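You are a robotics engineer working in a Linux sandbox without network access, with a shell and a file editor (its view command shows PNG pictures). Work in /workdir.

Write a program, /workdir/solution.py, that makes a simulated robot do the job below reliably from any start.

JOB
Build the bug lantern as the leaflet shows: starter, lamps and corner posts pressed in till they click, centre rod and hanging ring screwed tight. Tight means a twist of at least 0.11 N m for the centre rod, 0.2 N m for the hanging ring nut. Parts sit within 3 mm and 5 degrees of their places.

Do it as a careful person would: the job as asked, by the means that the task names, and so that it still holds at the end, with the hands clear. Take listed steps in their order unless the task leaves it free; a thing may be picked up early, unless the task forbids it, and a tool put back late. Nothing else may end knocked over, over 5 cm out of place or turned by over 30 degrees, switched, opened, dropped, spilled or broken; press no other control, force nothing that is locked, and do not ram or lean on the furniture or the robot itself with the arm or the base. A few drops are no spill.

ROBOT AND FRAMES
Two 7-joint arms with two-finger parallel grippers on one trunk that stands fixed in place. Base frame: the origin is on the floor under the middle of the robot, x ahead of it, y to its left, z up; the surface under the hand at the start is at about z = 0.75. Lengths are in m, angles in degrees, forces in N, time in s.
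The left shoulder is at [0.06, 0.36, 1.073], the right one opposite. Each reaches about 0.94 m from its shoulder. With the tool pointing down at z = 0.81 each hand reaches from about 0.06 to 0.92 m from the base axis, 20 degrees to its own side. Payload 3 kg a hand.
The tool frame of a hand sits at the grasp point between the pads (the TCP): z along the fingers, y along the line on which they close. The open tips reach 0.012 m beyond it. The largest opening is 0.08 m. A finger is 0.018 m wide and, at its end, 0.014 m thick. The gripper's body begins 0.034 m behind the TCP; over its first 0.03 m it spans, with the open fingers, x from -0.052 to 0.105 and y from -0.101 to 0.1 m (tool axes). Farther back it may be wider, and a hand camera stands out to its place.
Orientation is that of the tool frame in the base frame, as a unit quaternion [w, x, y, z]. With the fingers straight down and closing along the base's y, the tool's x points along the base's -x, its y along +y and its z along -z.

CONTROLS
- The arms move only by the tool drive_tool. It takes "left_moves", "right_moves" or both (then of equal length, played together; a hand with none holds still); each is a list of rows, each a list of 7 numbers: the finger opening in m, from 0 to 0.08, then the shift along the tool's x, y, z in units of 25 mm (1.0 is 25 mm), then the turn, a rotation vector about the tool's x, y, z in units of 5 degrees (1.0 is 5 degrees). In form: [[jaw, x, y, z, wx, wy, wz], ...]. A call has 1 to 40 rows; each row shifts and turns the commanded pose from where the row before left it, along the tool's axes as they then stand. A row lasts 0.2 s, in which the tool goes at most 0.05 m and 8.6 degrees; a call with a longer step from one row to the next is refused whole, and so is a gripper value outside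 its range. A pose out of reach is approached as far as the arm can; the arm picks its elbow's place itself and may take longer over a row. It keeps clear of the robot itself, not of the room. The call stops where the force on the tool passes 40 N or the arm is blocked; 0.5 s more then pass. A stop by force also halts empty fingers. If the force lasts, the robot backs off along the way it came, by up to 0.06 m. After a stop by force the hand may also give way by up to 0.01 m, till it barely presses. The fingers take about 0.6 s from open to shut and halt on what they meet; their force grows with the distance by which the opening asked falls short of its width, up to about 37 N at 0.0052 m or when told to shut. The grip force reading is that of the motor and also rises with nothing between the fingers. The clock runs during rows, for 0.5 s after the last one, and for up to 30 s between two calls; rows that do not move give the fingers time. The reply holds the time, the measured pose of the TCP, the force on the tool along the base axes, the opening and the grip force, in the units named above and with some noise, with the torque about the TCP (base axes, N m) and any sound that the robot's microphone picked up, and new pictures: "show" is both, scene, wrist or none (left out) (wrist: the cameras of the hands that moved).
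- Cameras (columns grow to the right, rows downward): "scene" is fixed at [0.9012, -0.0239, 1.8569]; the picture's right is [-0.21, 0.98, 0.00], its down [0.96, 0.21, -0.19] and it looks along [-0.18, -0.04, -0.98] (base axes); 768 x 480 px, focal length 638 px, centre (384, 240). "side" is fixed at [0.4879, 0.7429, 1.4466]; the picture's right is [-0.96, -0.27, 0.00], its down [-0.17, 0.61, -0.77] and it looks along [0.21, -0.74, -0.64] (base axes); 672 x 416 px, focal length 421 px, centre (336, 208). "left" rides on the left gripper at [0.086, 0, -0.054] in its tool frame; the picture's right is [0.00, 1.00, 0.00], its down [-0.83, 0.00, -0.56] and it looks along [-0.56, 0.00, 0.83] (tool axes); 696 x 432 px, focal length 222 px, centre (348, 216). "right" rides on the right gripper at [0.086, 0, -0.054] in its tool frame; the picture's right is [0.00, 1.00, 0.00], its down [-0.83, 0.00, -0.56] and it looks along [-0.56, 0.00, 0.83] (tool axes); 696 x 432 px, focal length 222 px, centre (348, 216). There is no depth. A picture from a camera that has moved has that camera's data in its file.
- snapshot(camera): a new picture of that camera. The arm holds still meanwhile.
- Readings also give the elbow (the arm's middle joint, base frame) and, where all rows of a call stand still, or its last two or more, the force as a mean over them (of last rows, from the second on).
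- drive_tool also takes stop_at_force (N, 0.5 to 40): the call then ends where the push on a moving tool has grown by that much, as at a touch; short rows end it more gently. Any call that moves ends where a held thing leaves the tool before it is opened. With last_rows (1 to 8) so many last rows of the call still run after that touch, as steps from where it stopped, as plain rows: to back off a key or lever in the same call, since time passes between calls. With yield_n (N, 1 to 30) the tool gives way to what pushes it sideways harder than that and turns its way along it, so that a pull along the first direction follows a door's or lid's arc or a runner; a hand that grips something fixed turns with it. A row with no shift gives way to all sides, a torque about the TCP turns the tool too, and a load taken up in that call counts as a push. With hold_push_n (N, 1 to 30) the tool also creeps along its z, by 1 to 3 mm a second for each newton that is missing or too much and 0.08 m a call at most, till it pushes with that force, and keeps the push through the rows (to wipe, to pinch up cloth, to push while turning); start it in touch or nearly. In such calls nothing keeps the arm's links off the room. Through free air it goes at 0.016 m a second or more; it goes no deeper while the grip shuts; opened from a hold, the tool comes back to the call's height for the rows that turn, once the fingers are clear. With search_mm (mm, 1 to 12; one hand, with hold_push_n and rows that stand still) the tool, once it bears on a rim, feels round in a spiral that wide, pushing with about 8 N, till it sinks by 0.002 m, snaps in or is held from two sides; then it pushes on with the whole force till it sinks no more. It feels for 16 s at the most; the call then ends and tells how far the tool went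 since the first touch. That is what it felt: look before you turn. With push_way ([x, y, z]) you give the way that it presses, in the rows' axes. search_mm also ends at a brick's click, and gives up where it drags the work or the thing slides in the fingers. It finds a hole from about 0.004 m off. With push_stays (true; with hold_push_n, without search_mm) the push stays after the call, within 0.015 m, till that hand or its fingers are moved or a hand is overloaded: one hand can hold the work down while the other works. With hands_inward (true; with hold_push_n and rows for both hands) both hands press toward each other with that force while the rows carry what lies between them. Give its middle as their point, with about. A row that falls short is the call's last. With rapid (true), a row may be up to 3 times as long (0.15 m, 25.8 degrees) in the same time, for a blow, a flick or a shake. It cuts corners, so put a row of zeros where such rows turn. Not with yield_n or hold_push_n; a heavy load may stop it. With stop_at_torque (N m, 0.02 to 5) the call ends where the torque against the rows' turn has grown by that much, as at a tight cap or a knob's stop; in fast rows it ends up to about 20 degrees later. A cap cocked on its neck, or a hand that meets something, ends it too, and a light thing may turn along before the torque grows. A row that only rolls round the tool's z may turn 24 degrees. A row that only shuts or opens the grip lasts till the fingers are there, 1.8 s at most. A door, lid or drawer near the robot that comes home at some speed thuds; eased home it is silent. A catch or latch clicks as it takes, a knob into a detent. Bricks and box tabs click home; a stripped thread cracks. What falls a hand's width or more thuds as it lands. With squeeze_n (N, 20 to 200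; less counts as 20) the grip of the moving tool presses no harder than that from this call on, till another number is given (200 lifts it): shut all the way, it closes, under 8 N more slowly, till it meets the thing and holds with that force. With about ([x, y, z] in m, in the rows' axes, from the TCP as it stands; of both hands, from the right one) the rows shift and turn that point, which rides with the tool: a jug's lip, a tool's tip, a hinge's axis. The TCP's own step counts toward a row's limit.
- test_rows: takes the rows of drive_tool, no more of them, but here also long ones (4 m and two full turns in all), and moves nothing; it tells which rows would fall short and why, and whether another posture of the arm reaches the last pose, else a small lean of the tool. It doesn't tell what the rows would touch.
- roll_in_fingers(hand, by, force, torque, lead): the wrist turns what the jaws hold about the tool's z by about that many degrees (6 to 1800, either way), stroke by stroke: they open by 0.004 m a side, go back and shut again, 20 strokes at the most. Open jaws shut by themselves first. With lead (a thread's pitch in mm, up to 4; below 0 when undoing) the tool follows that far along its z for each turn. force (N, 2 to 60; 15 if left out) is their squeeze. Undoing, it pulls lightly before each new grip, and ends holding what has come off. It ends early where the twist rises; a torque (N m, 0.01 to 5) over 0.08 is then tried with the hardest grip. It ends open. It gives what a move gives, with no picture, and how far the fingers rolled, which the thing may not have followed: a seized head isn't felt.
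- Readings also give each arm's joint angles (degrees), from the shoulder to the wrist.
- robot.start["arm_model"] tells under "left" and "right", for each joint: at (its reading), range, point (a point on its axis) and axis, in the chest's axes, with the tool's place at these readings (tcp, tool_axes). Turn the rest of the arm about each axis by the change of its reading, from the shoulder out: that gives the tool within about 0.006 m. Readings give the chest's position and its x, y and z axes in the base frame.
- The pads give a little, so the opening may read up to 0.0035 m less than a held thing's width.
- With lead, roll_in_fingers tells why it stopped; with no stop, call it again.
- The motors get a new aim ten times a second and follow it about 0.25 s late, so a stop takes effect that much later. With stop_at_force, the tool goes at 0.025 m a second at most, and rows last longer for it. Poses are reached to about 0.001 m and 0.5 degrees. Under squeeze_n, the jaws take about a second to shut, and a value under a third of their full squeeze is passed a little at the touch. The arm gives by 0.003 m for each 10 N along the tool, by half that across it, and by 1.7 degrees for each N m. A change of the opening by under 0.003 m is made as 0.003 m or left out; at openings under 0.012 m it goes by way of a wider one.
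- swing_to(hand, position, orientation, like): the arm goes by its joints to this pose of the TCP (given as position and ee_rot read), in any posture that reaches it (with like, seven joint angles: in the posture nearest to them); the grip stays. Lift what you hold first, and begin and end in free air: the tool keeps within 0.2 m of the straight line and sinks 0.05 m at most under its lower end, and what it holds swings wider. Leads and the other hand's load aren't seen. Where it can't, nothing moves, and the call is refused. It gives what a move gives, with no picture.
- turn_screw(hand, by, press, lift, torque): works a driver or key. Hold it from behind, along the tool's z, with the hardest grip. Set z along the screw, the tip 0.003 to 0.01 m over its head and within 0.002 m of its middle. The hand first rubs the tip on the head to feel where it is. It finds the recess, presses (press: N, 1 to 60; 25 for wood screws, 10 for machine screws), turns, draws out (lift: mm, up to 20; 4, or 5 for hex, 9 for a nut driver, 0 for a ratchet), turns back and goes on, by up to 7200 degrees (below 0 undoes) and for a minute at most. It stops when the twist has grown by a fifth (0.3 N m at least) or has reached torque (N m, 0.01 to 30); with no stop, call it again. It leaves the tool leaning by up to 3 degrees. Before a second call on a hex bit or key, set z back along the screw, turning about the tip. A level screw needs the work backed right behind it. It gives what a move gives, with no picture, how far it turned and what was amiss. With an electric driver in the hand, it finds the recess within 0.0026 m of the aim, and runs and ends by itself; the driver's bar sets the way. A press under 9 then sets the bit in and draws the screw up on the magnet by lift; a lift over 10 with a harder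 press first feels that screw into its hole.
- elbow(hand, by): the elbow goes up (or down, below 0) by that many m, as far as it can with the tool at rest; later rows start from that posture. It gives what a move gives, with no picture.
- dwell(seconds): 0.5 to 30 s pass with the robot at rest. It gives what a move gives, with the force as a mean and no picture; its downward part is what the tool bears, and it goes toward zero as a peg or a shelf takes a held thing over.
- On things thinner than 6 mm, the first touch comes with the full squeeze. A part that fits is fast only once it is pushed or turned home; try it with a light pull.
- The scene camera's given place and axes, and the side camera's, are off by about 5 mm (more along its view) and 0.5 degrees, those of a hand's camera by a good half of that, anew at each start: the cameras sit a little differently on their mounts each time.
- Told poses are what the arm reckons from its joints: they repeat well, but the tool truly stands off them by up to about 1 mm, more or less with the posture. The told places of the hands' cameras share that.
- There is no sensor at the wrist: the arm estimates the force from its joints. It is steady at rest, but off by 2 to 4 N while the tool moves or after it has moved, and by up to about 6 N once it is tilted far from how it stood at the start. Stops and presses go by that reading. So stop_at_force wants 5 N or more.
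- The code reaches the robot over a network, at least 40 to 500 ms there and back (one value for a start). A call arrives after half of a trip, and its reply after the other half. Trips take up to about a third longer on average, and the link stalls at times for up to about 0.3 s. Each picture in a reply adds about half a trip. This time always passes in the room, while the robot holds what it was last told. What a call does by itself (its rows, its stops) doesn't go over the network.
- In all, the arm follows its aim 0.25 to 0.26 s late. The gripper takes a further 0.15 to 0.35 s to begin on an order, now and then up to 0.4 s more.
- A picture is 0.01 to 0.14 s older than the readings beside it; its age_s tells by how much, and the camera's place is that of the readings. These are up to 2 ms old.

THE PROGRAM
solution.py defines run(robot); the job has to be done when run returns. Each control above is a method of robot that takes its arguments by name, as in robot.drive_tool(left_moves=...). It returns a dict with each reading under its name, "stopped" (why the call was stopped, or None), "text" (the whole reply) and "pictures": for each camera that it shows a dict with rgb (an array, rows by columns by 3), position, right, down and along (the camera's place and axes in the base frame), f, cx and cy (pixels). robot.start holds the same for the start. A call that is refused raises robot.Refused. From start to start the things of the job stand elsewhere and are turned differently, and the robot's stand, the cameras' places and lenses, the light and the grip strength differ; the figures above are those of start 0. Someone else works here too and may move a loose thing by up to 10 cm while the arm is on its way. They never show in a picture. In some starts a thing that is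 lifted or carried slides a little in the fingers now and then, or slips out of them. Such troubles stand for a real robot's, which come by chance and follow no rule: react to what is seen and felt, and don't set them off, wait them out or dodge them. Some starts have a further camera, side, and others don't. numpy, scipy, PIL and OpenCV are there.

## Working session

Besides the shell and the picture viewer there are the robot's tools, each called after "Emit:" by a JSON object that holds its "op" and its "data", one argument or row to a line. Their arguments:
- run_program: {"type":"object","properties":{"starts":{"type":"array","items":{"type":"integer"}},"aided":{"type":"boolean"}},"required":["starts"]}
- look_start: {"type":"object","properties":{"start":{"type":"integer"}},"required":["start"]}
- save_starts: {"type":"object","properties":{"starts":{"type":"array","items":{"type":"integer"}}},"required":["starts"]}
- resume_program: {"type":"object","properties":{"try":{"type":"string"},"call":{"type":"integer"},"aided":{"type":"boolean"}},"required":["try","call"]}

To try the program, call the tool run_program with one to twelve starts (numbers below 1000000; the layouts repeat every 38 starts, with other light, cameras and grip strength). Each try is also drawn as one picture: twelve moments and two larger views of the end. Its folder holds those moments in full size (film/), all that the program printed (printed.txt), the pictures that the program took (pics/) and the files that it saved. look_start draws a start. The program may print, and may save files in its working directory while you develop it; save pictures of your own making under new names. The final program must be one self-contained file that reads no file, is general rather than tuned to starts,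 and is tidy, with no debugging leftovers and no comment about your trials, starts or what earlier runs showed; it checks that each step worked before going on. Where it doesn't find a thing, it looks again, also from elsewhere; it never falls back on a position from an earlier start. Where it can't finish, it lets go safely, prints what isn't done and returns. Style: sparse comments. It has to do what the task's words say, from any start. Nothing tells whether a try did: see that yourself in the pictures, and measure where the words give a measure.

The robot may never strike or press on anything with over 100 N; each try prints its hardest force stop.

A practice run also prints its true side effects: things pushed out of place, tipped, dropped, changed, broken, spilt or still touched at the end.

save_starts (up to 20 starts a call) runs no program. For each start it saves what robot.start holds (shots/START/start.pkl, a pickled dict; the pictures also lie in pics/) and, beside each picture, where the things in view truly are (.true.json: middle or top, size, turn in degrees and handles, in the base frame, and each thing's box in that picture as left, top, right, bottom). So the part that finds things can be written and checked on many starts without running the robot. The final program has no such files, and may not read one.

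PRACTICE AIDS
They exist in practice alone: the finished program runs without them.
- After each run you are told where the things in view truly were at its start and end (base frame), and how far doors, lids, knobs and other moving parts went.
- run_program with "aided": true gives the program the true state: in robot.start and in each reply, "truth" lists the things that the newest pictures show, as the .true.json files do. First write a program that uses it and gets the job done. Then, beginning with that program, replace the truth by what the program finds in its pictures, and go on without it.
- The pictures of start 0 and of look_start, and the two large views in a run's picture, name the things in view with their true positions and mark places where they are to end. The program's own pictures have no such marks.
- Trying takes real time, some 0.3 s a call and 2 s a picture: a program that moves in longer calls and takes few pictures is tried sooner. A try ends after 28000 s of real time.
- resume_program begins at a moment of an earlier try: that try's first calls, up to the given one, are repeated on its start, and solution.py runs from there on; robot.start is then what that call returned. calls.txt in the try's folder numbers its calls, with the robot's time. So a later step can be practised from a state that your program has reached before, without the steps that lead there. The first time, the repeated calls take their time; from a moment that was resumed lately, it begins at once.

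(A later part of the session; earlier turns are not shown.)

```bash
cd /workdir; cat src/c_vision.py
```

```text
# ---------------------------------------------------------------- vision

MOUNT = frame([86.3, 0, -54.1], Y, unit(np.array([-0.8267, 0, -0.5627])), unit(np.array([-0.5627, 0, 0.8267])))
CREDIT, GOOD, SURE = 0.55, 0.78, 0.95

# Brightness, redness and blueness of each material against the table's wood (logarithms), with their spreads.
TINTS = {GREEN: (-0.6, -0.62, 0.12, 0.4, 0.12, 0.17), BLACK: (-1.2, -0.22, 0.33, 0.3, 0.1, 0.15),
         GREY: (0.1, -0.19, 0.29, 0.33, 0.06, 0.1), WOOD: (0.0, -0.01, 0.03, 0.35, 0.06, 0.11),
         VIOLET: (0.0, -0.08, 0.82, 0.35, 0.09, 0.17), BRASS: (-0.1, 0.0, -0.6, 0.45, 0.12, 0.24),
         RED: (-0.6, 0.5, 0.22, 0.4, 0.2, 0.18)}
TINT_OF = np.array([list(TINTS).index({CREAM: GREY, STEEL: GREY, WHITE: GREY, PAD: BLACK}.get(c, c)) for c in range(11)])
GLINT = len(TINTS)


class Camera:
    def __init__(self):
        self.mount, self.wood = MOUNT, None


class View:
    """One picture. For a hand's camera it also knows the tool's pose and how far the fingers stood apart."""

    def __init__(self, picture, source, gap=None):
        self.source, self.gap, self.f = source, gap, picture['f']
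        self.centre = np.array([picture['cx'], picture['cy']]) - 0.5
        self.image = cv2.GaussianBlur(picture['rgb'].astype(np.float32), (0, 0), 0.6)
        self.size = np.array(self.image.shape[1::-1])
        axes = Rotation.from_matrix(np.column_stack([picture[k] for k in ('right', 'down', 'along')])).as_matrix()
        self.tool = frame(1000 * np.array(picture['position']), *axes.T) @ inv(MOUNT)
        self.blockers = [] if gap is None else [(PALM, self.tool)] + finger_bodies(self.tool, gap)
        if source.wood is None:
            pixels = self.project(np.column_stack([RNG.uniform([600, -500], [900, 500], (4000, 2)), np.full(4000, TABLE)]))
            colours = np.log(sample(self.image, pixels[self.shows(pixels)][None])[0] + 8)
            order = np.argsort(colours[:, 2] - colours[:, 0])
            source.wood = np.median(colours[order[:len(order) // 3]], axis=0)

    @property
    def camera(self):
        return self.tool @ self.source.mount

    def tints(self):
        """For each pixel, how likely it shows each material, in per cent."""
        r, g, b = np.moveaxis(np.log(self.image + 8) - self.source.wood, 2, 0).astype(np.float32)
        traits = (r + g + b) / 3, r - g, b - g
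        odds = np.array([(1 + sum(((traits[k] - t[k]) / t[k + 3]) ** 2 for k in range(3)) / 6) ** -4.5 for t in TINTS.values()])
        return (100 * odds / (odds.sum(0) + 1e-3)).astype(np.uint8)

    def relief(self, bodies):
        """For each pixel, how high above the table it meets the hands or these bodies."""
        pixels = np.stack(np.meshgrid(*[np.arange(1.5, n, 4) for n in self.size]), -1)
        rays = self.rays(pixels.reshape(-1, 2))
        depth, _, _, owner = cast(self.camera[:3, 3], rays, self.blockers + bodies)
        height = (self.camera[2, 3] + depth * rays[:, 2] - TABLE) * (owner >= 0)
        return cv2.resize(cv2.dilate(height.reshape(pixels.shape[:2]), np.ones((2, 2))), tuple(self.size))

    def glints(self, bodies):
        """For each pixel, in per cent, how much it looks like steel: grey, with edges that are not these bodies'."""
        light = np.log(self.image.mean(2) + 20)
        edges = np.minimum(1, np.hypot(*np.gradient(light)) / 0.06) ** 2
        pixels = self.project(np.vstack([apply(T, shape.edges[:, 0]) for shape, T in bodies] or [np.zeros((1, 3))]))
        known = np.zeros(light.shape, np.uint8)
        known[tuple(np.rint(pixels[self.shows(pixels)]).astype(int).T[::-1])] = 1
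        fresh = 1 - cv2.dilate(known, np.ones((7, 7))).astype(np.float32)
        grey = self.tints[TINT_OF[[GREY, BLACK]]].sum(0, dtype=np.float32)
        return cv2.GaussianBlur(edges * grey * fresh, (0, 0), 2) / (cv2.GaussianBlur(fresh, (0, 0), 2) + 0.3)

    def project(self, points):
        p = apply(inv(self.camera), points)
        return self.centre + self.f * p[..., :2] / np.maximum(p[..., 2:], 1.0)

    def rays(self, pixels):
        return unit(np.insert((pixels - self.centre) / self.f, 2, 1.0, axis=-1)) @ self.camera[:3, :3].T

    def shows(self, pixels, margin=2):
        return ((pixels > margin) & (pixels < self.size - 1 - margin)).all(-1)


def sample(image, pixels, mode=cv2.INTER_LINEAR):
    p = pixels.astype(np.float32)
    return cv2.remap(image, p[..., 0], p[..., 1], mode, borderMode=cv2.BORDER_REPLICATE)


def across(view, points, tangents):
    pixels = view.project(points)
    step = view.project(points + 0.5 * tangents) - pixels
    return pixels, unit(step)[:, ::-1] * [1, -1], 2 * np.linalg.norm(step, axis=1)


def outline(view, shape, T, others, most=450):
    """The shape's edge points that should show in the view, with the colour step across each and a weight."""
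    origin = view.camera[:3, 3]
    edges = shape.edges
    sight = edges[:, 0] - apply(inv(T), origin)
    front = np.einsum('nkj,nj->nk', edges[:, 2:], sight) < 0
    sharp = np.einsum('nj,nj->n', edges[:, 2], edges[:, 3]) < 0.75
    edges = edges[(front[:, 0] != front[:, 1]) | (sharp & front[:, 0])]
    points = apply(T, edges[:, 0])
    pixels, normals, scale = across(view, points, edges[:, 1] @ T[:3, :3].T)
    keep = np.flatnonzero(view.shows(pixels) & (RNG.random(len(edges)) < 1.2 * scale))[:4 * most]
    edges, points, pixels, normals = edges[keep], points[keep], pixels[keep], normals[keep]
    probes = np.vstack([pixels, pixels - 0.9 * normals, pixels + 0.9 * normals])
    found = cast(origin, view.rays(probes), [(shape, T)] + others)
    depth, colour, normal, owner = (a.reshape(3, len(edges), *a.shape[1:]) for a in found)
    distance = np.linalg.norm(points - origin, axis=1)
    seen = (depth[0] > distance - 1.2) & ((owner[1] == 0) | (owner[2] == 0))
    seen &= ~((owner[1:] != 0) & (depth[1:] < distance - 4)).any(0)
    step, mean = COLOURS[colour[2]] - COLOURS[colour[1]], COLOURS[colour[2]] + COLOURS[colour[1]]
    level = np.linalg.norm(mean, axis=1, keepdims=True)
    brighter = (step * mean).sum(1, keepdims=True) / level ** 2
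    by_hue = (abs(brighter) < 0.25) | ((colour[1:] == GREEN).any(0) & (colour[1:] == GREY).any(0))[:, None]
    step = step - by_hue * brighter * mean
    vague = (colour[1:] == STEEL).any(0) | ((colour[1:] == WHITE).any(0) & (abs(brighter[:, 0]) < 0.25))
    signed = (np.linalg.norm(step, axis=1) > 0.06 * level[:, 0]) & ~vague
    step = unit(step) * np.where(by_hue, 1.8, 1.0) * signed[:, None]
    crease = (normal[1] * normal[2]).sum(1) < 0.8
    weight = np.where(signed, 1.0, np.where(colour[1] != colour[2], 0.7, 0.3 * crease)) * seen
    keep = np.flatnonzero(weight)[:most]
    return edges[keep, :2], step[keep], weight[keep]


def peaks(view, pixels, normals, steps, reach):
    """Offsets and strengths of the clearest edges on a line across each pixel."""
    offsets = np.arange(-2 * reach - 3, 2 * reach + 4) / 2
    profile = sample(view.image, pixels[:, None] + offsets[:, None] * normals[:, None], cv2.INTER_CUBIC)
    change = profile[:, 2:] - profile[:, :-2]
    signed = np.einsum('nmc,nc->nm', change, steps)
    slope = np.where(steps.any(1)[:, None], signed, np.linalg.norm(change, axis=2))
    a, b, c = slope[:, :-2], slope[:, 1:-1], slope[:, 2:]
    top = (b > a) & (b >= c) & (b > 0)
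    place = offsets[2:-2] + top * 0.25 * (a - c) / np.minimum(a - 2 * b + c, -1e-6)
    relative = top * b / (np.linalg.norm(profile[:, 2:-2], axis=2) + 30)
    strength = relative ** 2 / (relative ** 2 + 0.035 ** 2)
    strength *= (0.55 + 0.45 * relative / (relative.max(1, keepdims=True) + 1e-6))
    best = np.argsort(-strength, axis=1)[:, :2 + reach // 2]
    return np.take_along_axis(place, best, 1), np.take_along_axis(strength, best, 1)


def nearest(moves, places, strengths, blur):
    error = places - moves[..., None]
    match = strengths * np.exp(-0.5 * (error / blur) ** 2)
    k = match.argmax(-1)[..., None]
    return np.take_along_axis(error, k, -1)[..., 0], np.take_along_axis(match, k, -1)[..., 0]


def fit(shape, T, views, others, sigma, about=None, blocked=True):
    """Moves the shape onto the edges in the views. sigma says how far off it may be along and round the axes
    of the frame `about`. Returns the pose, the share of its edges that were found and the information matrix."""
    about = T @ shift(shape.middle) if about is None else about
    sigma = np.asarray(sigma, float)
    start, d, quality, information = inv(about) @ T, np.zeros(6), 0.0, np.zeros((6, 6))
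    lines = None
    for stage in range(3):
        F = about @ twist(d * sigma)
        T = F @ start
        if stage < 2:
            lines = [(v, *outline(v, shape, T, others + (v.blockers if blocked else []), 600 // (len(views) + 1)))
                     for v in views]
            lines = [line for line in lines if len(line[1]) > 5]
        if not lines:
            return T, 0.0, information
        rows = []
        for view, edges, steps, weight in lines:
            points = apply(T, edges[:, 0])
            pixels, normals, _ = across(view, points, edges[:, 1] @ T[:3, :3].T)
            moved = [points + 0.1 * a for a in about[:3, :3].T]
            moved += [points + np.radians(0.1) * np.cross(a, points - F[:3, 3]) for a in about[:3, :3].T]
            rows.append((view, pixels, normals, steps, 10 * ((view.project(np.array(moved)) - pixels) * normals).sum(2).T))
        raw = np.vstack([r[4] for r in rows])
        J, weight = raw * sigma, np.concatenate([line[3] for line in lines])
        spread = np.percentile(np.linalg.norm(J, axis=1), 85)
        reach = int(np.clip(2.5 * spread, 3, 24)) if stage == 0 else 3
        places, strengths = (np.vstack(a) for a in zip(*[peaks(*r[:4], reach) for r in rows]))
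        weight = weight / weight.sum()
        tries, blurs = np.zeros((1, 6)), [1.2, 0.9, 0.7, 0.7, 0.7]
        if stage == 0:
            blur = np.clip(spread / 4, 1.0, 2.5)
            grid = np.arange(-reach, reach + 0.1, 0.5)
            table = nearest(np.tile(grid[:, None], len(J)), places, strengths, blur)[1]
            tries = RNG.normal(size=(2500, 6)) * RNG.uniform(0.4, 1.3, (2500, 1)) * (sigma > 0)
            cells = np.clip(np.rint(2 * (tries @ J.T + reach)), 0, len(grid) - 1).astype(int)
            score = table[cells, np.arange(len(J))] @ weight - 0.004 * (tries ** 2).sum(1)
            tries = np.vstack([np.zeros(6), tries[np.argsort(-score)[:15]]])
            blurs = np.geomspace(blur, 0.8, 7)
        for blur in blurs:
            error, match = nearest(tries @ J.T, places, strengths, blur)
            w = 250 * match * weight
            H = np.einsum('kn,ni,nj->kij', w, J, J, optimize=True) + np.eye(6)
            tries = tries + np.linalg.solve(H, ((w * error) @ J - tries - d)[..., None])[..., 0]
        match = nearest(tries @ J.T, places, strengths, 0.8)[1]
        k = np.argmax(match @ weight - 0.004 * ((tries + d) ** 2).sum(1))
        d, quality = d + tries[k], match[k] @ weight
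        information = raw.T @ (raw * (250 * match[k] * weight)[:, None])
    return about @ twist(d * sigma) @ start, quality, information


def colour_match(shape, T, views, others):
    """How well the pictures' colours agree with the shape where it should show."""
    points = apply(T, shape.skin[RNG.integers(len(shape.skin), size=300)] * 0.9 + 0.1 * shape.middle)
    tints, odds = [], []
    for view in views:
        pixels = view.project(points)
        pixels = pixels[view.shows(pixels)]
        _, colour, _, owner = cast(view.camera[:3, 3], view.rays(pixels), [(shape, T)] + others + view.blockers)
        column, row = np.rint(pixels[owner == 0]).astype(int).T
        tints += list(TINT_OF[colour[owner == 0]])
        odds += list(view.tints[TINT_OF[colour[owner == 0]], row, column] / 100)
    tints, odds = np.array(tints), np.array(odds)
    return np.average(odds, weights=np.bincount(tints)[tints] ** -0.5) if len(odds) > 15 else 0.0


def contrast(shape, A, B, views, others):
    """From -1 to 1: how much better the colours suit pose A than pose B, where the two would differ."""
    points, gains = np.vstack([apply(T, shape.skin[::2] * 0.96 + 0.04 * shape.middle) for T in (A, B)]), [np.zeros(20)]
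    for view in views:
        pixels = view.project(points)
        pixels = pixels[view.shows(pixels)]
        a, b = (TINT_OF[cast(view.camera[:3, 3], view.rays(pixels), [(shape, T)] + others + view.blockers)[1]] for T in (A, B))
        column, row = np.rint(pixels).astype(int).T
        gains.append((view.tints[a, row, column] / 100 - view.tints[b, row, column] / 100)[a != b])
    return np.concatenate(gains).mean()


def marks(shape, T):
    """Points in the shape with their tints, and points round it, as rows of x, y, z, tint and weight."""
    low, high = apply(T, shape.skin).min(0), apply(T, shape.skin).max(0)
    aims = apply(T, shape.skin[RNG.integers(len(shape.skin), size=900)] * 0.93 + 0.07 * shape.middle)
    eye = (low + high) / 2 + [-170, 0, 300]
    rays = unit(aims - eye)
    depth, colour, _, owner = cast(eye, rays, [(shape, T)])
    points, tints = (eye + rays * depth[:, None])[owner == 0], np.where(colour == STEEL, GLINT, TINT_OF[colour])[owner == 0]
    share = np.bincount(tints)[tints] ** -0.8 * np.where(tints == TINT_OF[GREY], 0.25, 1)
    pick = RNG.choice(len(points), 48, p=share / share.sum())
    rows = np.column_stack([points[pick, :2], 5 * np.rint(points[pick, 2] / 5), tints[pick], np.full(48, 1 / 48)])
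    flat = apply(T, shape.skin)[:, :2]
    rim = cv2.convexHull(flat.astype(np.float32))[:, 0].astype(float)
    rim = np.vstack([rim, rim[:1]])
    length = np.r_[0, np.cumsum(np.linalg.norm(np.diff(rim, axis=0), axis=1))]
    rim = np.column_stack([np.interp(np.linspace(0, length[-1], 24, endpoint=False), length, c) for c in rim.T])
    rim += 9 * unit(np.roll(rim, -1, 0) - np.roll(rim, 1, 0))[:, ::-1] * [1, -1]
    main = np.bincount(tints[pick]).argmax()
    return np.vstack([rows, np.column_stack([rim, np.full((24, 3), [10, main, -0.9 / 24])])])


def seeds(kind, views, region, others):
    """The poses on the table within the region (x0, x1, y0, y1) whose colours suit the kind best."""
    cell, pad = 2.5, int(kind.shape.radius / 2.5) + 8
    xs, ys = (np.arange(a - pad * cell, b + pad * cell, cell) for a, b in (region[:2], region[2:]))
    size = len(xs) - 2 * pad, len(ys) - 2 * pad
    marked = [marks(kind.shape, rest) for rest in kind.rests]
    wanted, reliefs = np.unique(np.vstack(marked)[:, 2:4], axis=0), [view.relief(others) for view in views]
    layers = [[*view.tints, view.glints(others) if GLINT in wanted[:, 1] else None] for view in views]
    charts, found = {}, []
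    for z in np.unique(wanted[:, 0]):
        tints = wanted[wanted[:, 0] == z, 1].astype(int)
        level, odds, weight = np.stack(np.broadcast_arrays(xs[:, None], ys, TABLE + 2 + z), -1), 0.02, 0.15
        for view, relief, layer in zip(views, reliefs, layers):
            pixels = view.project(level)
            seen = view.shows(pixels) * (sample(relief, pixels) < 12 + 0.6 * z)
            odds, weight = odds + seen / 100 * [sample(layer[tint], pixels) for tint in tints], weight + seen
        charts.update({(z, tint): cv2.GaussianBlur(np.float32(chart / weight), (0, 0), 0.8) for tint, chart in zip(tints, odds)})
    for rest, rows in zip(kind.rests, marked):
        for yaw in np.arange(-kind.swivel, kind.swivel, 90 / int(kind.shape.radius / 10 + 3)):
            score = np.zeros(size, np.float32)
            cells = np.rint(apply(turn(Z, yaw), rows[:, :3])[:, :2] / cell).astype(int) + pad
            for (i, j), (_, _, z, tint, share) in zip(cells, rows):
                score += share * charts[z, tint][i:i + size[0], j:j + size[1]]
            tops = np.argwhere(score == cv2.dilate(score, np.ones((9, 9))))
            tops = tops[np.argsort(-score[tuple(tops.T)])[:4]]
            found += [(score[i, j], shift(xs[i + pad], ys[j + pad], TABLE + 2) @ turn(Z, yaw) @ rest) for i, j in tops]
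    found.sort(key=lambda f: -f[0])
    return [T for score, T in found if score > 0.5 * found[0][0]]


def alike(kind, A, B, distance, angle):
    if np.linalg.norm(apply(A, kind.shape.middle) - apply(B, kind.shape.middle)) > distance:
        return False
    return max(np.trace((A @ S)[:3, :3].T @ B[:3, :3]) for S in kind.turns) > 1 + 2 * np.cos(np.radians(angle))


def clearest(views, shape, T, others, count=3):
    """The views that show most of the shape."""
    points = apply(T, shape.skin[RNG.integers(len(shape.skin), size=60)] * 0.9 + 0.1 * shape.middle)

    def merit(view):
        pixels = view.project(points)
        depth, _, _, owner = cast(view.camera[:3, 3], view.rays(pixels), [(shape, T)] + others + view.blockers)
        return ((owner == 0) * view.shows(pixels) / depth).sum()

    return views if len(views) <= count else sorted(views, key=merit)[-count:]


def settle(kind, T, views, others, side, height=0.3, tilt=0.1):
    """Fits a resting thing that may be so far off sideways, in height and in tilt. Returns its pose and credit."""
    shape = kind.shape
    about, views = shift(apply(T, shape.middle)), clearest(views, shape, T, others)
    T, quality, _ = fit(shape, T, views, others, [side, side, height, tilt, tilt, 60 * side / shape.radius], about)
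    return T, quality / kind.quality * min(1.0, 0.25 + colour_match(shape, T, views, others))


def track(kind, T, views, others, sides=(1.5, 4, 9)):
    """Fits a resting thing near its pose, casting wider until it shows clearly."""
    best, tilt = (T, 0.0), kind.rocks if T[2, 2] < 0.999 else 0.1
    for side in sides:
        found = settle(kind, T, views, others, side, 0.3 + tilt * kind.shape.radius / 200, tilt)
        if side > 2:
            found = settle(kind, found[0], views, others, 1.2, 0.3, tilt / 2)
        best = found if found[1] > best[1] + 0.04 else best
        if best[1] > SURE:
            break
    return best


def search(kind, views, region, others, taken=(), hints=()):
    """The likeliest pose of a thing of this kind in the region, away from the poses already taken."""
    tried, best, radius, solid = [], (None, 0.0), kind.shape.radius, skin_of(others)
    spacing = 8 + np.ptp(kind.shape.skin[:, :2], axis=0).min() / 2
    sigmas = [(5, 6, 6), (3, 3, 3), (1.5, 1.5, 1.5)] if kind.propped else [(3 + radius / 35, 1.5, 60 / radius), (1.8, 1, 60 / radius)]
    for T in [*hints, *seeds(kind, views, region, others)]:
        nearby = [S for S in tried if alike(kind, T, S, radius, 180)]
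        if (len(nearby) > 5 + 6 * kind.propped or any(alike(kind, T, S, 8 + radius / 20, 20 - 10 * kind.propped) for S in nearby)
                or any(alike(kind, T, S, spacing, 180) for S in taken)):
            continue
        tried.append(T)
        for sigma in sigmas:
            T, credit = settle(kind, T, views, others, *sigma)
        credit *= 1 - min(0.5, kind.shape.holds(apply(inv(T), solid), 2.5) / 60)
        if kind.propped and credit > best[1]:
            credit = (credit + min(settle(kind, T, [view], others, 0.5)[1] for view in clearest(views, kind.shape, T, others))) / 2
        if credit > best[1] and not any(alike(kind, T, S, spacing, 180) for S in taken):
            best = T, credit
        if len(tried) - len(hints) >= (4 if best[1] > SURE + 0.15 else 8 if best[1] > GOOD else 20):
            break
    return best


def calibrate(views, base=None):
    """Finds how a hand's camera sits on its mount, from the fingers and, if it is known, the base in its pictures."""
    source, terms = views[0].source, []

    def term(view, T, information, about, doubt):
        spread = np.linalg.inv(information + 1e-3 * np.eye(6)) + np.diag(np.square(doubt))
        return view.tool, inv(view.camera) @ about, inv(T) @ about, np.linalg.cholesky(np.linalg.inv(spread)).T

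    def misses(d):
        mount, moved = MOUNT @ twist(d[:6]), twist(np.r_[d[6:9], 0, 0, d[9]])
        rows = [W @ untwist(inv(tool @ mount @ seen) @ (base @ moved if on_base else tool) @ local)
                for on_base, (tool, seen, local, W) in terms]
        return np.concatenate(rows + [d[:6] / [3, 3, 3, 0.3, 0.3, 0.3], d[6:] / [9, 9, 0.7, 9]])

    for view in views:
        pair, T = finger_pair(view.gap), view.tool
        for sigma in ([3, 3, 3, 0.1, 0.1, 0.1], [1, 1, 1, 0.2, 0.2, 0.2]):
            T, quality, information = fit(pair, T, [view], [], sigma, view.tool, blocked=False)
        if quality > 0.6:
            terms.append((False, term(view, T, information, T, [0.9, 0.3, 1.0, 0.08, 0.5, 0.08])))
        if base is not None:
            about = base @ shift(0, 0, 35)
            T, quality, information = fit(BASE, base, [view], [], [2, 2, 1, 0.25, 0.25, 0.7], about)
            if quality > 0.35:
                terms.append((True, term(view, T, information, T @ shift(0, 0, 35), [0.5, 0.5, 0.5, 0.1, 0.1, 0.1])))
    source.mount = MOUNT @ twist(least_squares(misses, np.zeros(10), loss='soft_l1').x[:6])
```

```bash
cd /workdir; cat src/d_hand.py; sed -n 1,230p src/e_plan.py
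```

```text
# ---------------------------------------------------------------- arms and hands

class Setback(Exception):
    """A step did not go as planned."""


class Missing(Setback):
    """A search of the whole table came to nothing."""


class Arm:
    """One arm's kinematics, for many postures at once."""

    def __init__(self, start, name):
        model = start['arm_model'][name]
        chest = frame(1000 * np.array(start['chest position']), *start['chest axes'])
        self.zero = np.array(model['at'], float)
        self.points = apply(chest, 1000 * np.array(model['point']))
        self.axes = unit(np.array(model['axis']) @ chest[:3, :3].T)
        self.tool = chest @ frame(1000 * np.array(model['tcp']), *model['tool_axes'])
        self.low, self.high = (np.array(model['range']) + [9, -9]).T
        self.low[3] = 34

    def forward(self, joints):
        """The tool's pose, and a point and the direction of each joint's axis."""
        R, t, points, axes = np.tile(np.eye(3), (len(joints), 1, 1)), np.zeros((len(joints), 3)), [], []
        for p, a, angle in zip(self.points, self.axes, np.radians(joints - self.zero).T[:, :, None, None]):
            points.append(R @ p + t)
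            axes.append(R @ a)
            K = np.cross(np.eye(3), a)
            R = R @ (np.eye(3) + np.sin(angle) * K + (1 - np.cos(angle)) * K @ K)
            t = points[-1] - R @ p
        T = np.tile(np.eye(4), (len(joints), 1, 1))
        T[:, :3, :3], T[:, :3, 3] = R, t
        return T @ self.tool, np.stack(points, 1), np.stack(axes, 1)

    def guess(self, goals):
        reach = goals[:, :3, 3] - 200 * goals[:, :3, 2] - self.points[0]
        joints = np.tile([0.0, 30, 0, 80, 0, 70, 0], (len(goals), 1))
        joints[:, 0] = np.degrees(np.arctan2(reach[:, 1], reach[:, 0])) * np.sign(self.axes[0, 2])
        T, _, axes = self.forward(joints)
        rest = Rotation.from_matrix(goals[:, :3, :3] @ T[:, :3, :3].transpose(0, 2, 1)).as_quat()
        roll = 2 * np.degrees(np.arctan2((rest[:, :3] * axes[:, 6]).sum(1), rest[:, 3]))
        middle = (self.low[6] + self.high[6]) / 2
        joints[:, 6] = np.clip(middle + wrap(roll - middle), self.low[6], self.high[6])
        return joints

    def solve(self, goals, joints=None):
        """Joint angles for the goals, and by how much the tool then misses each."""
        joints = self.guess(goals) if joints is None else np.tile(joints, (len(goals), 1))
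        for _ in range(30):
            T, points, axes = self.forward(joints)
            swing = Rotation.from_matrix(goals[:, :3, :3] @ T[:, :3, :3].transpose(0, 2, 1)).as_rotvec()
            error = np.hstack([goals[:, :3, 3] - T[:, :3, 3], 300 * swing])
            if abs(error).max() < 0.05:
                break
            J = np.concatenate([np.cross(axes, T[:, None, :3, 3] - points), 300 * axes], 2)
            for _ in range(2):
                step = np.degrees(J @ np.linalg.solve(J.transpose(0, 2, 1) @ J + 100 * np.eye(6), error[..., None]))[..., 0]
                J = J * ~((joints <= self.low) & (step < 0) | (joints >= self.high) & (step > 0))[..., None]
            step /= np.maximum(1, abs(step).max(1, keepdims=True) / 15)
            joints = np.clip(joints + step, self.low, self.high)
        return joints, np.linalg.norm(error, axis=1)

    def knuckles(self, joints):
        """Middles of balls of radius LINK that cover the wrist and the forearm."""
        T, points, axes = self.forward(joints)
        wrist, back = points[:, 5], unit(points[:, 3] - points[:, 5])
        balls = [wrist + d * back + s * axes[:, 5] for d in (0, 90, 180, 280) for s in (-40, 40)]
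        return np.stack(balls + [(wrist + T[:, :3, 3] - 207 * T[:, :3, 2]) / 2], 1)


class Hand:
    def __init__(self, robot, name):
        self.robot, self.name, self.side = robot, name, 1 if name == 'left' else -1
        self.arm, self.camera, self.jaw = Arm(robot.start, name), Camera(), 80.0
        self.part = self.grip = self.source = self.taken = None
        self.clicks = 0
        self.read(robot.start)

    def read(self, reply):
        w, x, y, z = reply[self.name + '_ee_rot']
        self.pose = frame(1000 * np.array(reply[self.name + '_position']), *Rotation.from_quat([x, y, z, w]).as_matrix().T)
        self.joints = np.array(reply[self.name + '_joint angles'])
        self.gap = 1000 * reply[self.name + '_finger_gap']
        self.force = np.array(reply[self.name + '_wrist_force'])
        self.torque = np.array(reply[self.name + '_torque'])
        self.stopped = reply['stopped'] or ''
        self.clicks += 'snap' in str(reply.get('heard'))

    def rows(self, poses, stride=45.0):
        rows, here = [], self.pose
        for goal in poses:
            d = untwist(inv(here) @ goal)
            count = int(max(np.linalg.norm(d[:3]) / stride, np.linalg.norm(d[3:]) / 8.2)) + 1
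            rows += [np.r_[d[:3] @ turn(d[3:], k / count)[:3, :3], d[3:]] / count for k in range(count)]
            here = goal
        return rows

    def scaled(self, rows):
        jaw = min(float(self.jaw), 80) / 1000
        return {self.name + '_moves': [[jaw, *(row / [25, 25, 25, 5, 5, 5]).tolist()] for row in rows]}

    def drive(self, rows, still=0, **options):
        """Plays the rows. Returns whether a stop that was asked for ended them."""
        rows = list(rows) + [np.zeros(6)] * still
        for first in range(0, len(rows), 40):
            self.read(self.robot.drive_tool(**self.scaled(rows[first:first + 40]), **options))
            if 'left the tool' in self.stopped or (self.stopped and not options):
                raise Setback(f'the {self.name} hand {self.stopped}')
            if self.stopped:
                return True
        return False

    def move(self, *poses, stride=45.0, still=0, **options):
        return self.drive(self.rows(poses, stride), still, **options)

    def lift(self, height):
        self.move(above(self.pose, height), still=2)

    def roll(self, angle):
        count = int(abs(angle) / 23) + 1
        self.drive([np.r_[np.zeros(5), angle / count]] * count)

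    def lower(self, goal, beyond, slack, force=6):
        """Comes down to the goal or until something bears. Returns how far above the goal it ended."""
        for _ in range(4):
            before = self.pose[2, 3]
            stopped = self.move(above(goal, -beyond), stop_at_force=force)
            if not stopped or self.pose[2, 3] - goal[2, 3] < slack or before - self.pose[2, 3] < 1:
                break
        return self.pose[2, 3] - goal[2, 3]

    def feel(self):
        """Feels round for the opening that the held part stands over."""
        self.drive([], 6, hold_push_n=9, search_mm=5, push_way=(-self.pose[2, :3]).tolist())

    def press(self, clicks, idle):
        """Pushes straight down, giving way sideways, until there has been a further click."""
        start, pushed = self.pose[:3, 3], np.zeros(3)
        while self.clicks == clicks and pushed[2] > -45:
            spare = 39 - np.linalg.norm(self.force)
            step = np.r_[np.clip(0.15 * (self.force - idle)[:2], -1, 1), -9 if spare < 2 else -min(3, spare / 2.5)]
            pushed += step
            if self.move(shift(step) @ self.pose, stop_at_force=40):
                return
        self.move(shift(self.pose[:3, 3] - start - pushed) @ self.pose)

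    def tug(self):
        """Whether the held part stays where it is under a light pull."""
        self.drive([], 2)
        before = self.pose[2, 3]
        self.lift(4)
        rise = self.pose[2, 3] - before
        note('  tug', round(rise, 2))  # dev
        self.lift(-4)
        return rise < 1.5

    def swing(self, goal):
        x, y, z, w = Rotation.from_matrix(goal[:3, :3]).as_quat().tolist()
        like = self.arm.solve(goal[None])[0][0].tolist()
        self.read(self.robot.swing_to(hand=self.name, position=(goal[:3, 3] / 1000).tolist(), orientation=[w, x, y, z], like=like))
        self.drive([], 2)

    def falls_short(self, poses):
        rows = self.rows(poses)
        return len(rows) <= 40 and 'short by' in self.robot.test_rows(**self.scaled(rows))['text']

    def open(self, width):
        self.jaw = width
        self.drive([], 1)

    def look(self):
        view = View(self.robot.snapshot(camera=self.name)['pictures'][self.name], self.camera, self.gap)
        self.pose = view.tool
        return view

    def bodies(self):
        return [(BODY, self.pose)] + finger_bodies(self.pose, self.gap)


# ---------------------------------------------------------------- planning

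THREAD, PITCH = 6.0, 1.0
FIRST_TURN, STROKE, NUDGE = 60.0, 180.0, 20.0
FREE_RUN = 360 * THREAD / PITCH - NUDGE
HOVER, BEARING = 55.0, 2.5
PARTNERS = {}


@dataclass(eq=False)
class Thing:
    """Its place is in the frame of its holder (a hand or another thing) if it has one; None while it is lost."""
    kind: Kind
    place: np.ndarray = None
    holder: object = None
    done: bool = False
    fallen: bool = False
    tumbled: bool = False
    turned: float = 0.0
    twists: tuple = ()

    @property
    def pose(self):
        return self.place if self.holder is None else self.holder.pose @ self.place

    @property
    def known(self):
        return self.place is not None and (not isinstance(self.holder, Thing) or self.holder.known)

    @property
    def tight(self):
        """Whether the last twists that it took show it to be tight; the fewer they are, the more they must show."""
        return any(np.mean(self.twists[-n:]) > self.kind.tight * (1 + 0.55 / np.sqrt(n)) for n in range(2, len(self.twists) + 1))

    def put(self, pose, holder=None):
        self.holder, self.place = holder, pose if holder is None else inv(holder.pose) @ pose


@dataclass(eq=False)
class Grip:
    """tool is the tool's pose in the part's frame. The jaws come at it turned by skew, and square it up as they shut;
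    they stand wider than the part by `spare`. With a scoop the tool first goes through those poses. With a drag
    (x, y, angle) the fingertips only press on the part."""
    tool: np.ndarray
    spot: Spot
    cost: float
    skew: float = 0.0
    spare: float = 12.0
    scoop: tuple = ()
    drag: tuple = None

    def at(self, pose):
        tool = pose @ (self.scoop[0] if self.scoop else self.tool)
        return spun(tool, tool[:3, 3], Z, self.skew) if self.skew else tool

    @property
    def opening(self):
        return min(80.0, self.spot.width + self.spare + abs(self.skew) / 2.5)

    @property
    def release(self):
        return self.spot.width + 6


@dataclass(eq=False)
class Placing:
    """seat is the part's pose in the holder's frame; the hand lets go when the part is `early` mm above it."""
    holder: Thing
    seat: np.ndarray
    early: float
    cost: float


@functools.cache
def hand_volume(gap):
    """The boxes of the fingers and those of the rest of the hand."""
    fingers = np.array(FINGER_BOXES) + [0, 0, gap / 2, gap / 2, 0, 0]
    return np.vstack([fingers, fingers[:, [0, 1, 3, 2, 4, 5]] * [1, 1, -1, -1, 1, 1]]), np.array(HAND_BOXES) + [-2, 2] * 3


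def room(points, tool, gap, most=12.0):
    """How far the hand at this pose stays from the points, up to `most`."""
    local = tool[:3, :3].T.astype(np.float32) @ points.T - (tool[:3, 3] @ tool[:3, :3]).astype(np.float32)[:, None]
    local = local[:, (local[2] < 11 + most) & (abs(local[0]) < 116 + most) & (abs(local[1]) < 106 + most)]
    fingers, body = hand_volume(round(gap))
    for boxes, p in ((fingers, local[:, abs(local[0]) < 10 + most]), (body, local[:, local[2] < most - 32])):
        x, y, z = (np.maximum(boxes[:, 2 * k, None] - p[k], p[k] - boxes[:, 2 * k + 1, None]) for k in range(3))
        most = np.maximum(np.maximum(x, y), z).min(initial=most)
    return float(most)


def headroom(tool, gap):
    """The heights of the fingers and of the rest of the hand above the table."""
    return [(boxes.reshape(-1, 3, 2) * tool[2, :3, None]).min(2).sum(1).min() + tool[2, 3] - TABLE for boxes in hand_volume(round(gap))]


def pointing(target, way, lean):
    """A pose at the target whose camera and wrist lie toward the horizontal direction `way`."""
    return shift(target) @ turn(Z, np.degrees(np.arctan2(way[1], way[0]))) @ turn(Y, lean) @ turn(X, 180)


def dragged(tool, move):
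    """The stages of a shift along x and y with a turn about the tool, as transforms in the base frame."""
    return [shift(s * move[0], s * move[1], 0) @ spun(UP, tool[:3, 3], Z, s * move[2]) for s in np.arange(1, 9) / 8]


def all_grips(kind, pose=UP):
    level = np.cross(Z, pose[:3, 2]) @ pose[:3, :3]
    levelled = turn(Z, np.degrees(np.arctan2(level[1], level[0])) if np.linalg.norm(level) > 0.3 else 0)
    leans = [turn(Y, lean) @ turn(X, 180) for lean in (*range(-180, 180, 15), -127, -53, -10, 10, 53, 127)]
    return [Grip(shift(spot.x, 0, spot.z) @ (levelled if spot.spins is ROUND else UP) @ spin @ lean, spot, spot.cost)
            for spot in kind.spots for spin in spot.spins for lean in leans]


def scoop(edge, span, depth, first, last, floor):
    """How to raise a plate's edge on one pad, that reaches `depth` past it, while the hand leans from `first` to `last`.
    The edge's frame has y along the plate's upper normal and z toward the opposite edge. Returns the tool's poses and
    the opening."""
    slope = angle_between(edge[:3, 2], Z) - 90
    sink = np.clip(apply(edge, [0, 0, span])[2] - floor, 0, 20) * (slope < 45)
    rise, askew = max(0, 80 - last - slope), np.radians(np.clip(90 - slope - first, 0, 80))
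    opening, poses = min(80, max(18, (8 + depth * np.sin(askew)) / np.cos(askew))), []
    for s in np.linspace(0, 1, 7):
        raised = above(edge, -s * sink) @ shift(0, 0, span) @ turn(X, s * rise) @ shift(0, 0, -span)
        lean = first + min(1, 2 * s) * (last - first)
        poses.append(raised @ turn(X, max(0, 90 - slope - s * rise - lean)) @ shift(0, opening / 2, depth - 10))
    inward = np.r_[unit(poses[0][:2, 1]), 0]
    return [shift(-(4 + depth / 3) * inward) @ poses[0]] + [shift(2 * inward) @ T for T in poses], opening


def standing(kind, grip, leeway):
    """How the part has to be tilted for the hand to stand it up with this grip; None if that cannot be done.
    With leeway the hand may let go so much higher, and lean so much farther."""
    for tilt in (0, kind.rights):
        pose = turn(unit(np.cross(Z, grip.tool[:3, 2])), tilt)
        tool = above(pose, TABLE - apply(pose, kind.shape.skin)[:, 2].min()) @ grip.tool
        fingers, body = headroom(tool, grip.release)
        if angle_between(tool[:3, 2], -Z) < 56 + leeway and max(2 - fingers, 8 - body) < leeway:
            return pose
    return None


def apart_on(kind, held, grip):
    """Whether the other hand can come to this grip on a held part, and the first draw back, without touching."""
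    pairs = [(skin_of([(BODY, a.tool)] + finger_bodies(a.tool, a.opening)), b) for a, b in ((held, grip), (grip, held))]
    return room(kind.shape.skin, grip.tool, grip.opening) > 2 and all(
        room(points, g.tool @ shift(0, 0, -back), g.opening) > 9 for back in (0, 25, 50) for points, g in pairs)


@functools.cache
def end_grips(kind):
    ends = {S[2, 2] > 0: S for S in kind.turns}.values()
    return [replace(g, tool=S @ g.tool) for g in all_grips(kind) if g.tool[2, 2] < -0.99 and g.cost < 10 for S in ends]


def partners(kind, held):
    """The grips from an end by which the other hand can take over a part that is held from the side."""
    key = kind.name, *np.round(held.tool[:3] * [10, 10, 10, 0.2]).ravel()
    if key not in PARTNERS:
        PARTNERS[key] = [g for g in end_grips(kind) if kind.long and abs(g.tool[:3, 2] @ held.tool[:3, 2]) < 0.65
                         and np.linalg.norm((g.tool - held.tool)[:3, 3]) > 35 and apart_on(kind, held, g)]
    return PARTNERS[key]


class Planner:
    def __init__(self, hands, things):
        self.hands, self.things, self.failed, self.middle = hands, things, [], 0.0
        self.base, self.rack, self.tray, self.leaflet, *self.parts = things

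    def other(self, hand):
        return self.hands[hand is self.hands[0]]

    def bodies(self, *without):
        return [(t.kind.shape, t.pose) for t in self.things if t.known and t not in without and t.holder not in without]

    def has_failed(self, hand, pose):
        """Whether the hand has come to grief at this pose, or over it."""
        return any(h is hand and np.linalg.norm((T - pose)[:2, 3]) + apart(T, pose)[1] < 8 and -5 < (T - pose)[2, 3] < 130
                   for h, T in self.failed)

    def strain(self, hand, tools, gaps, points, stroke=0.0, lean=64.0):
        """How awkward each pose is for the hand, coming down from above; infinite where it cannot be done."""
        leans = angle_between(tools[:, :3, 2], -Z)
        costs, upright = np.full(len(tools), np.inf), np.flatnonzero(leans < lean)
        if not len(upright):
            return costs
        keys = np.c_[tools[upright].reshape(-1, 16), gaps[upright]].round(2) + 0.0
        _, first, back = np.unique(keys, axis=0, return_index=True, return_inverse=True)
        poses, gaps = tools[upright[first]], gaps[upright[first]]
        joints, miss = hand.arm.solve(poses)
        end, balls = joints[:, 6] - hand.side * stroke, hand.arm.knuckles(joints)
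        links = np.minimum(cKDTree(points).query(balls, distance_upper_bound=LINK + 30)[0], balls[..., 2] - TABLE).min(1) - LINK
        margin = np.minimum(joints - hand.arm.low, hand.arm.high - joints)
        found = np.maximum(0, [15, 15, 15, 22, 15, 15, 15] - margin).sum(1) / 7 + abs(joints[:, 6] - hand.joints[6]) / 500
        found += np.maximum(0, -hand.side * poses[:, 1, 3] - 120) / 20
        found[(miss > 1) | (links < 0) | (end < hand.arm.low[6]) | (end > hand.arm.high[6])] = np.inf
        near = points[np.linalg.norm(points[:, :2] - poses[:, :2, 3].mean(0), axis=1) < 330]
        for i in np.flatnonzero(found < np.inf):
            fingers, body = headroom(poses[i], gaps[i])
            free = 0.0 if fingers < 1 or self.has_failed(hand, poses[i]) else min(body, 12.0)
            for height in (0, 14, 40):
                free = room(near, above(poses[i], height), gaps[i], free) if free > 0.5 else free
            found[i] += 6 / (free + 0.5) + 12 / (links[i] + 4) if free > 0.5 else np.inf
        costs[upright] = found[back.ravel()] + leans[upright] / 30 + np.maximum(0, leans[upright] - 50) / 5
        return costs

    @staticmethod
    def floor(part, pose):
        return apply(pose, part.kind.shape.skin)[:, 2].min() - TABLE

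    def reaches(self, part, skews=(18, -18, 30, -30)):
        """The grips on a resting part that come from above with level jaws and keep off its support."""
        pose, floor, grips = part.pose, self.floor(part, part.pose), []
        slant, extras, spares = (0.3, (0, 4, 8, 11.5), (12, 6)) if part.fallen else (0.14, (0, 4), (12,))
        for grip in all_grips(part.kind.fallen if part.fallen else part.kind, pose):
            tool = pose @ grip.tool
            if tool[2, 2] < -0.45 and abs(tool[2, 1]) < slant:
                finger = headroom(tool, grip.opening)[0]
                lift = max(0, floor + 2.2 - finger)
                turns = (0, *skews) if grip.spot.amid and abs(pose[2, 2]) < 0.2 else (0,)
                grips += [Grip(inv(pose) @ above(tool, lift + extra), grip.spot,
                               grip.cost + extra ** 2 / 12 + (skew / 9) ** 2 + (12 - spare) / 2, skew, spare)
                          for extra, skew, spare in itertools.product(extras if finger < floor + 8 else (0,), turns, spares)
                          if lift + extra < 15]
        return grips

    def scoops(self, hand, part):
        """Grips that begin with a finger slipped under an edge of a fallen plate."""
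```

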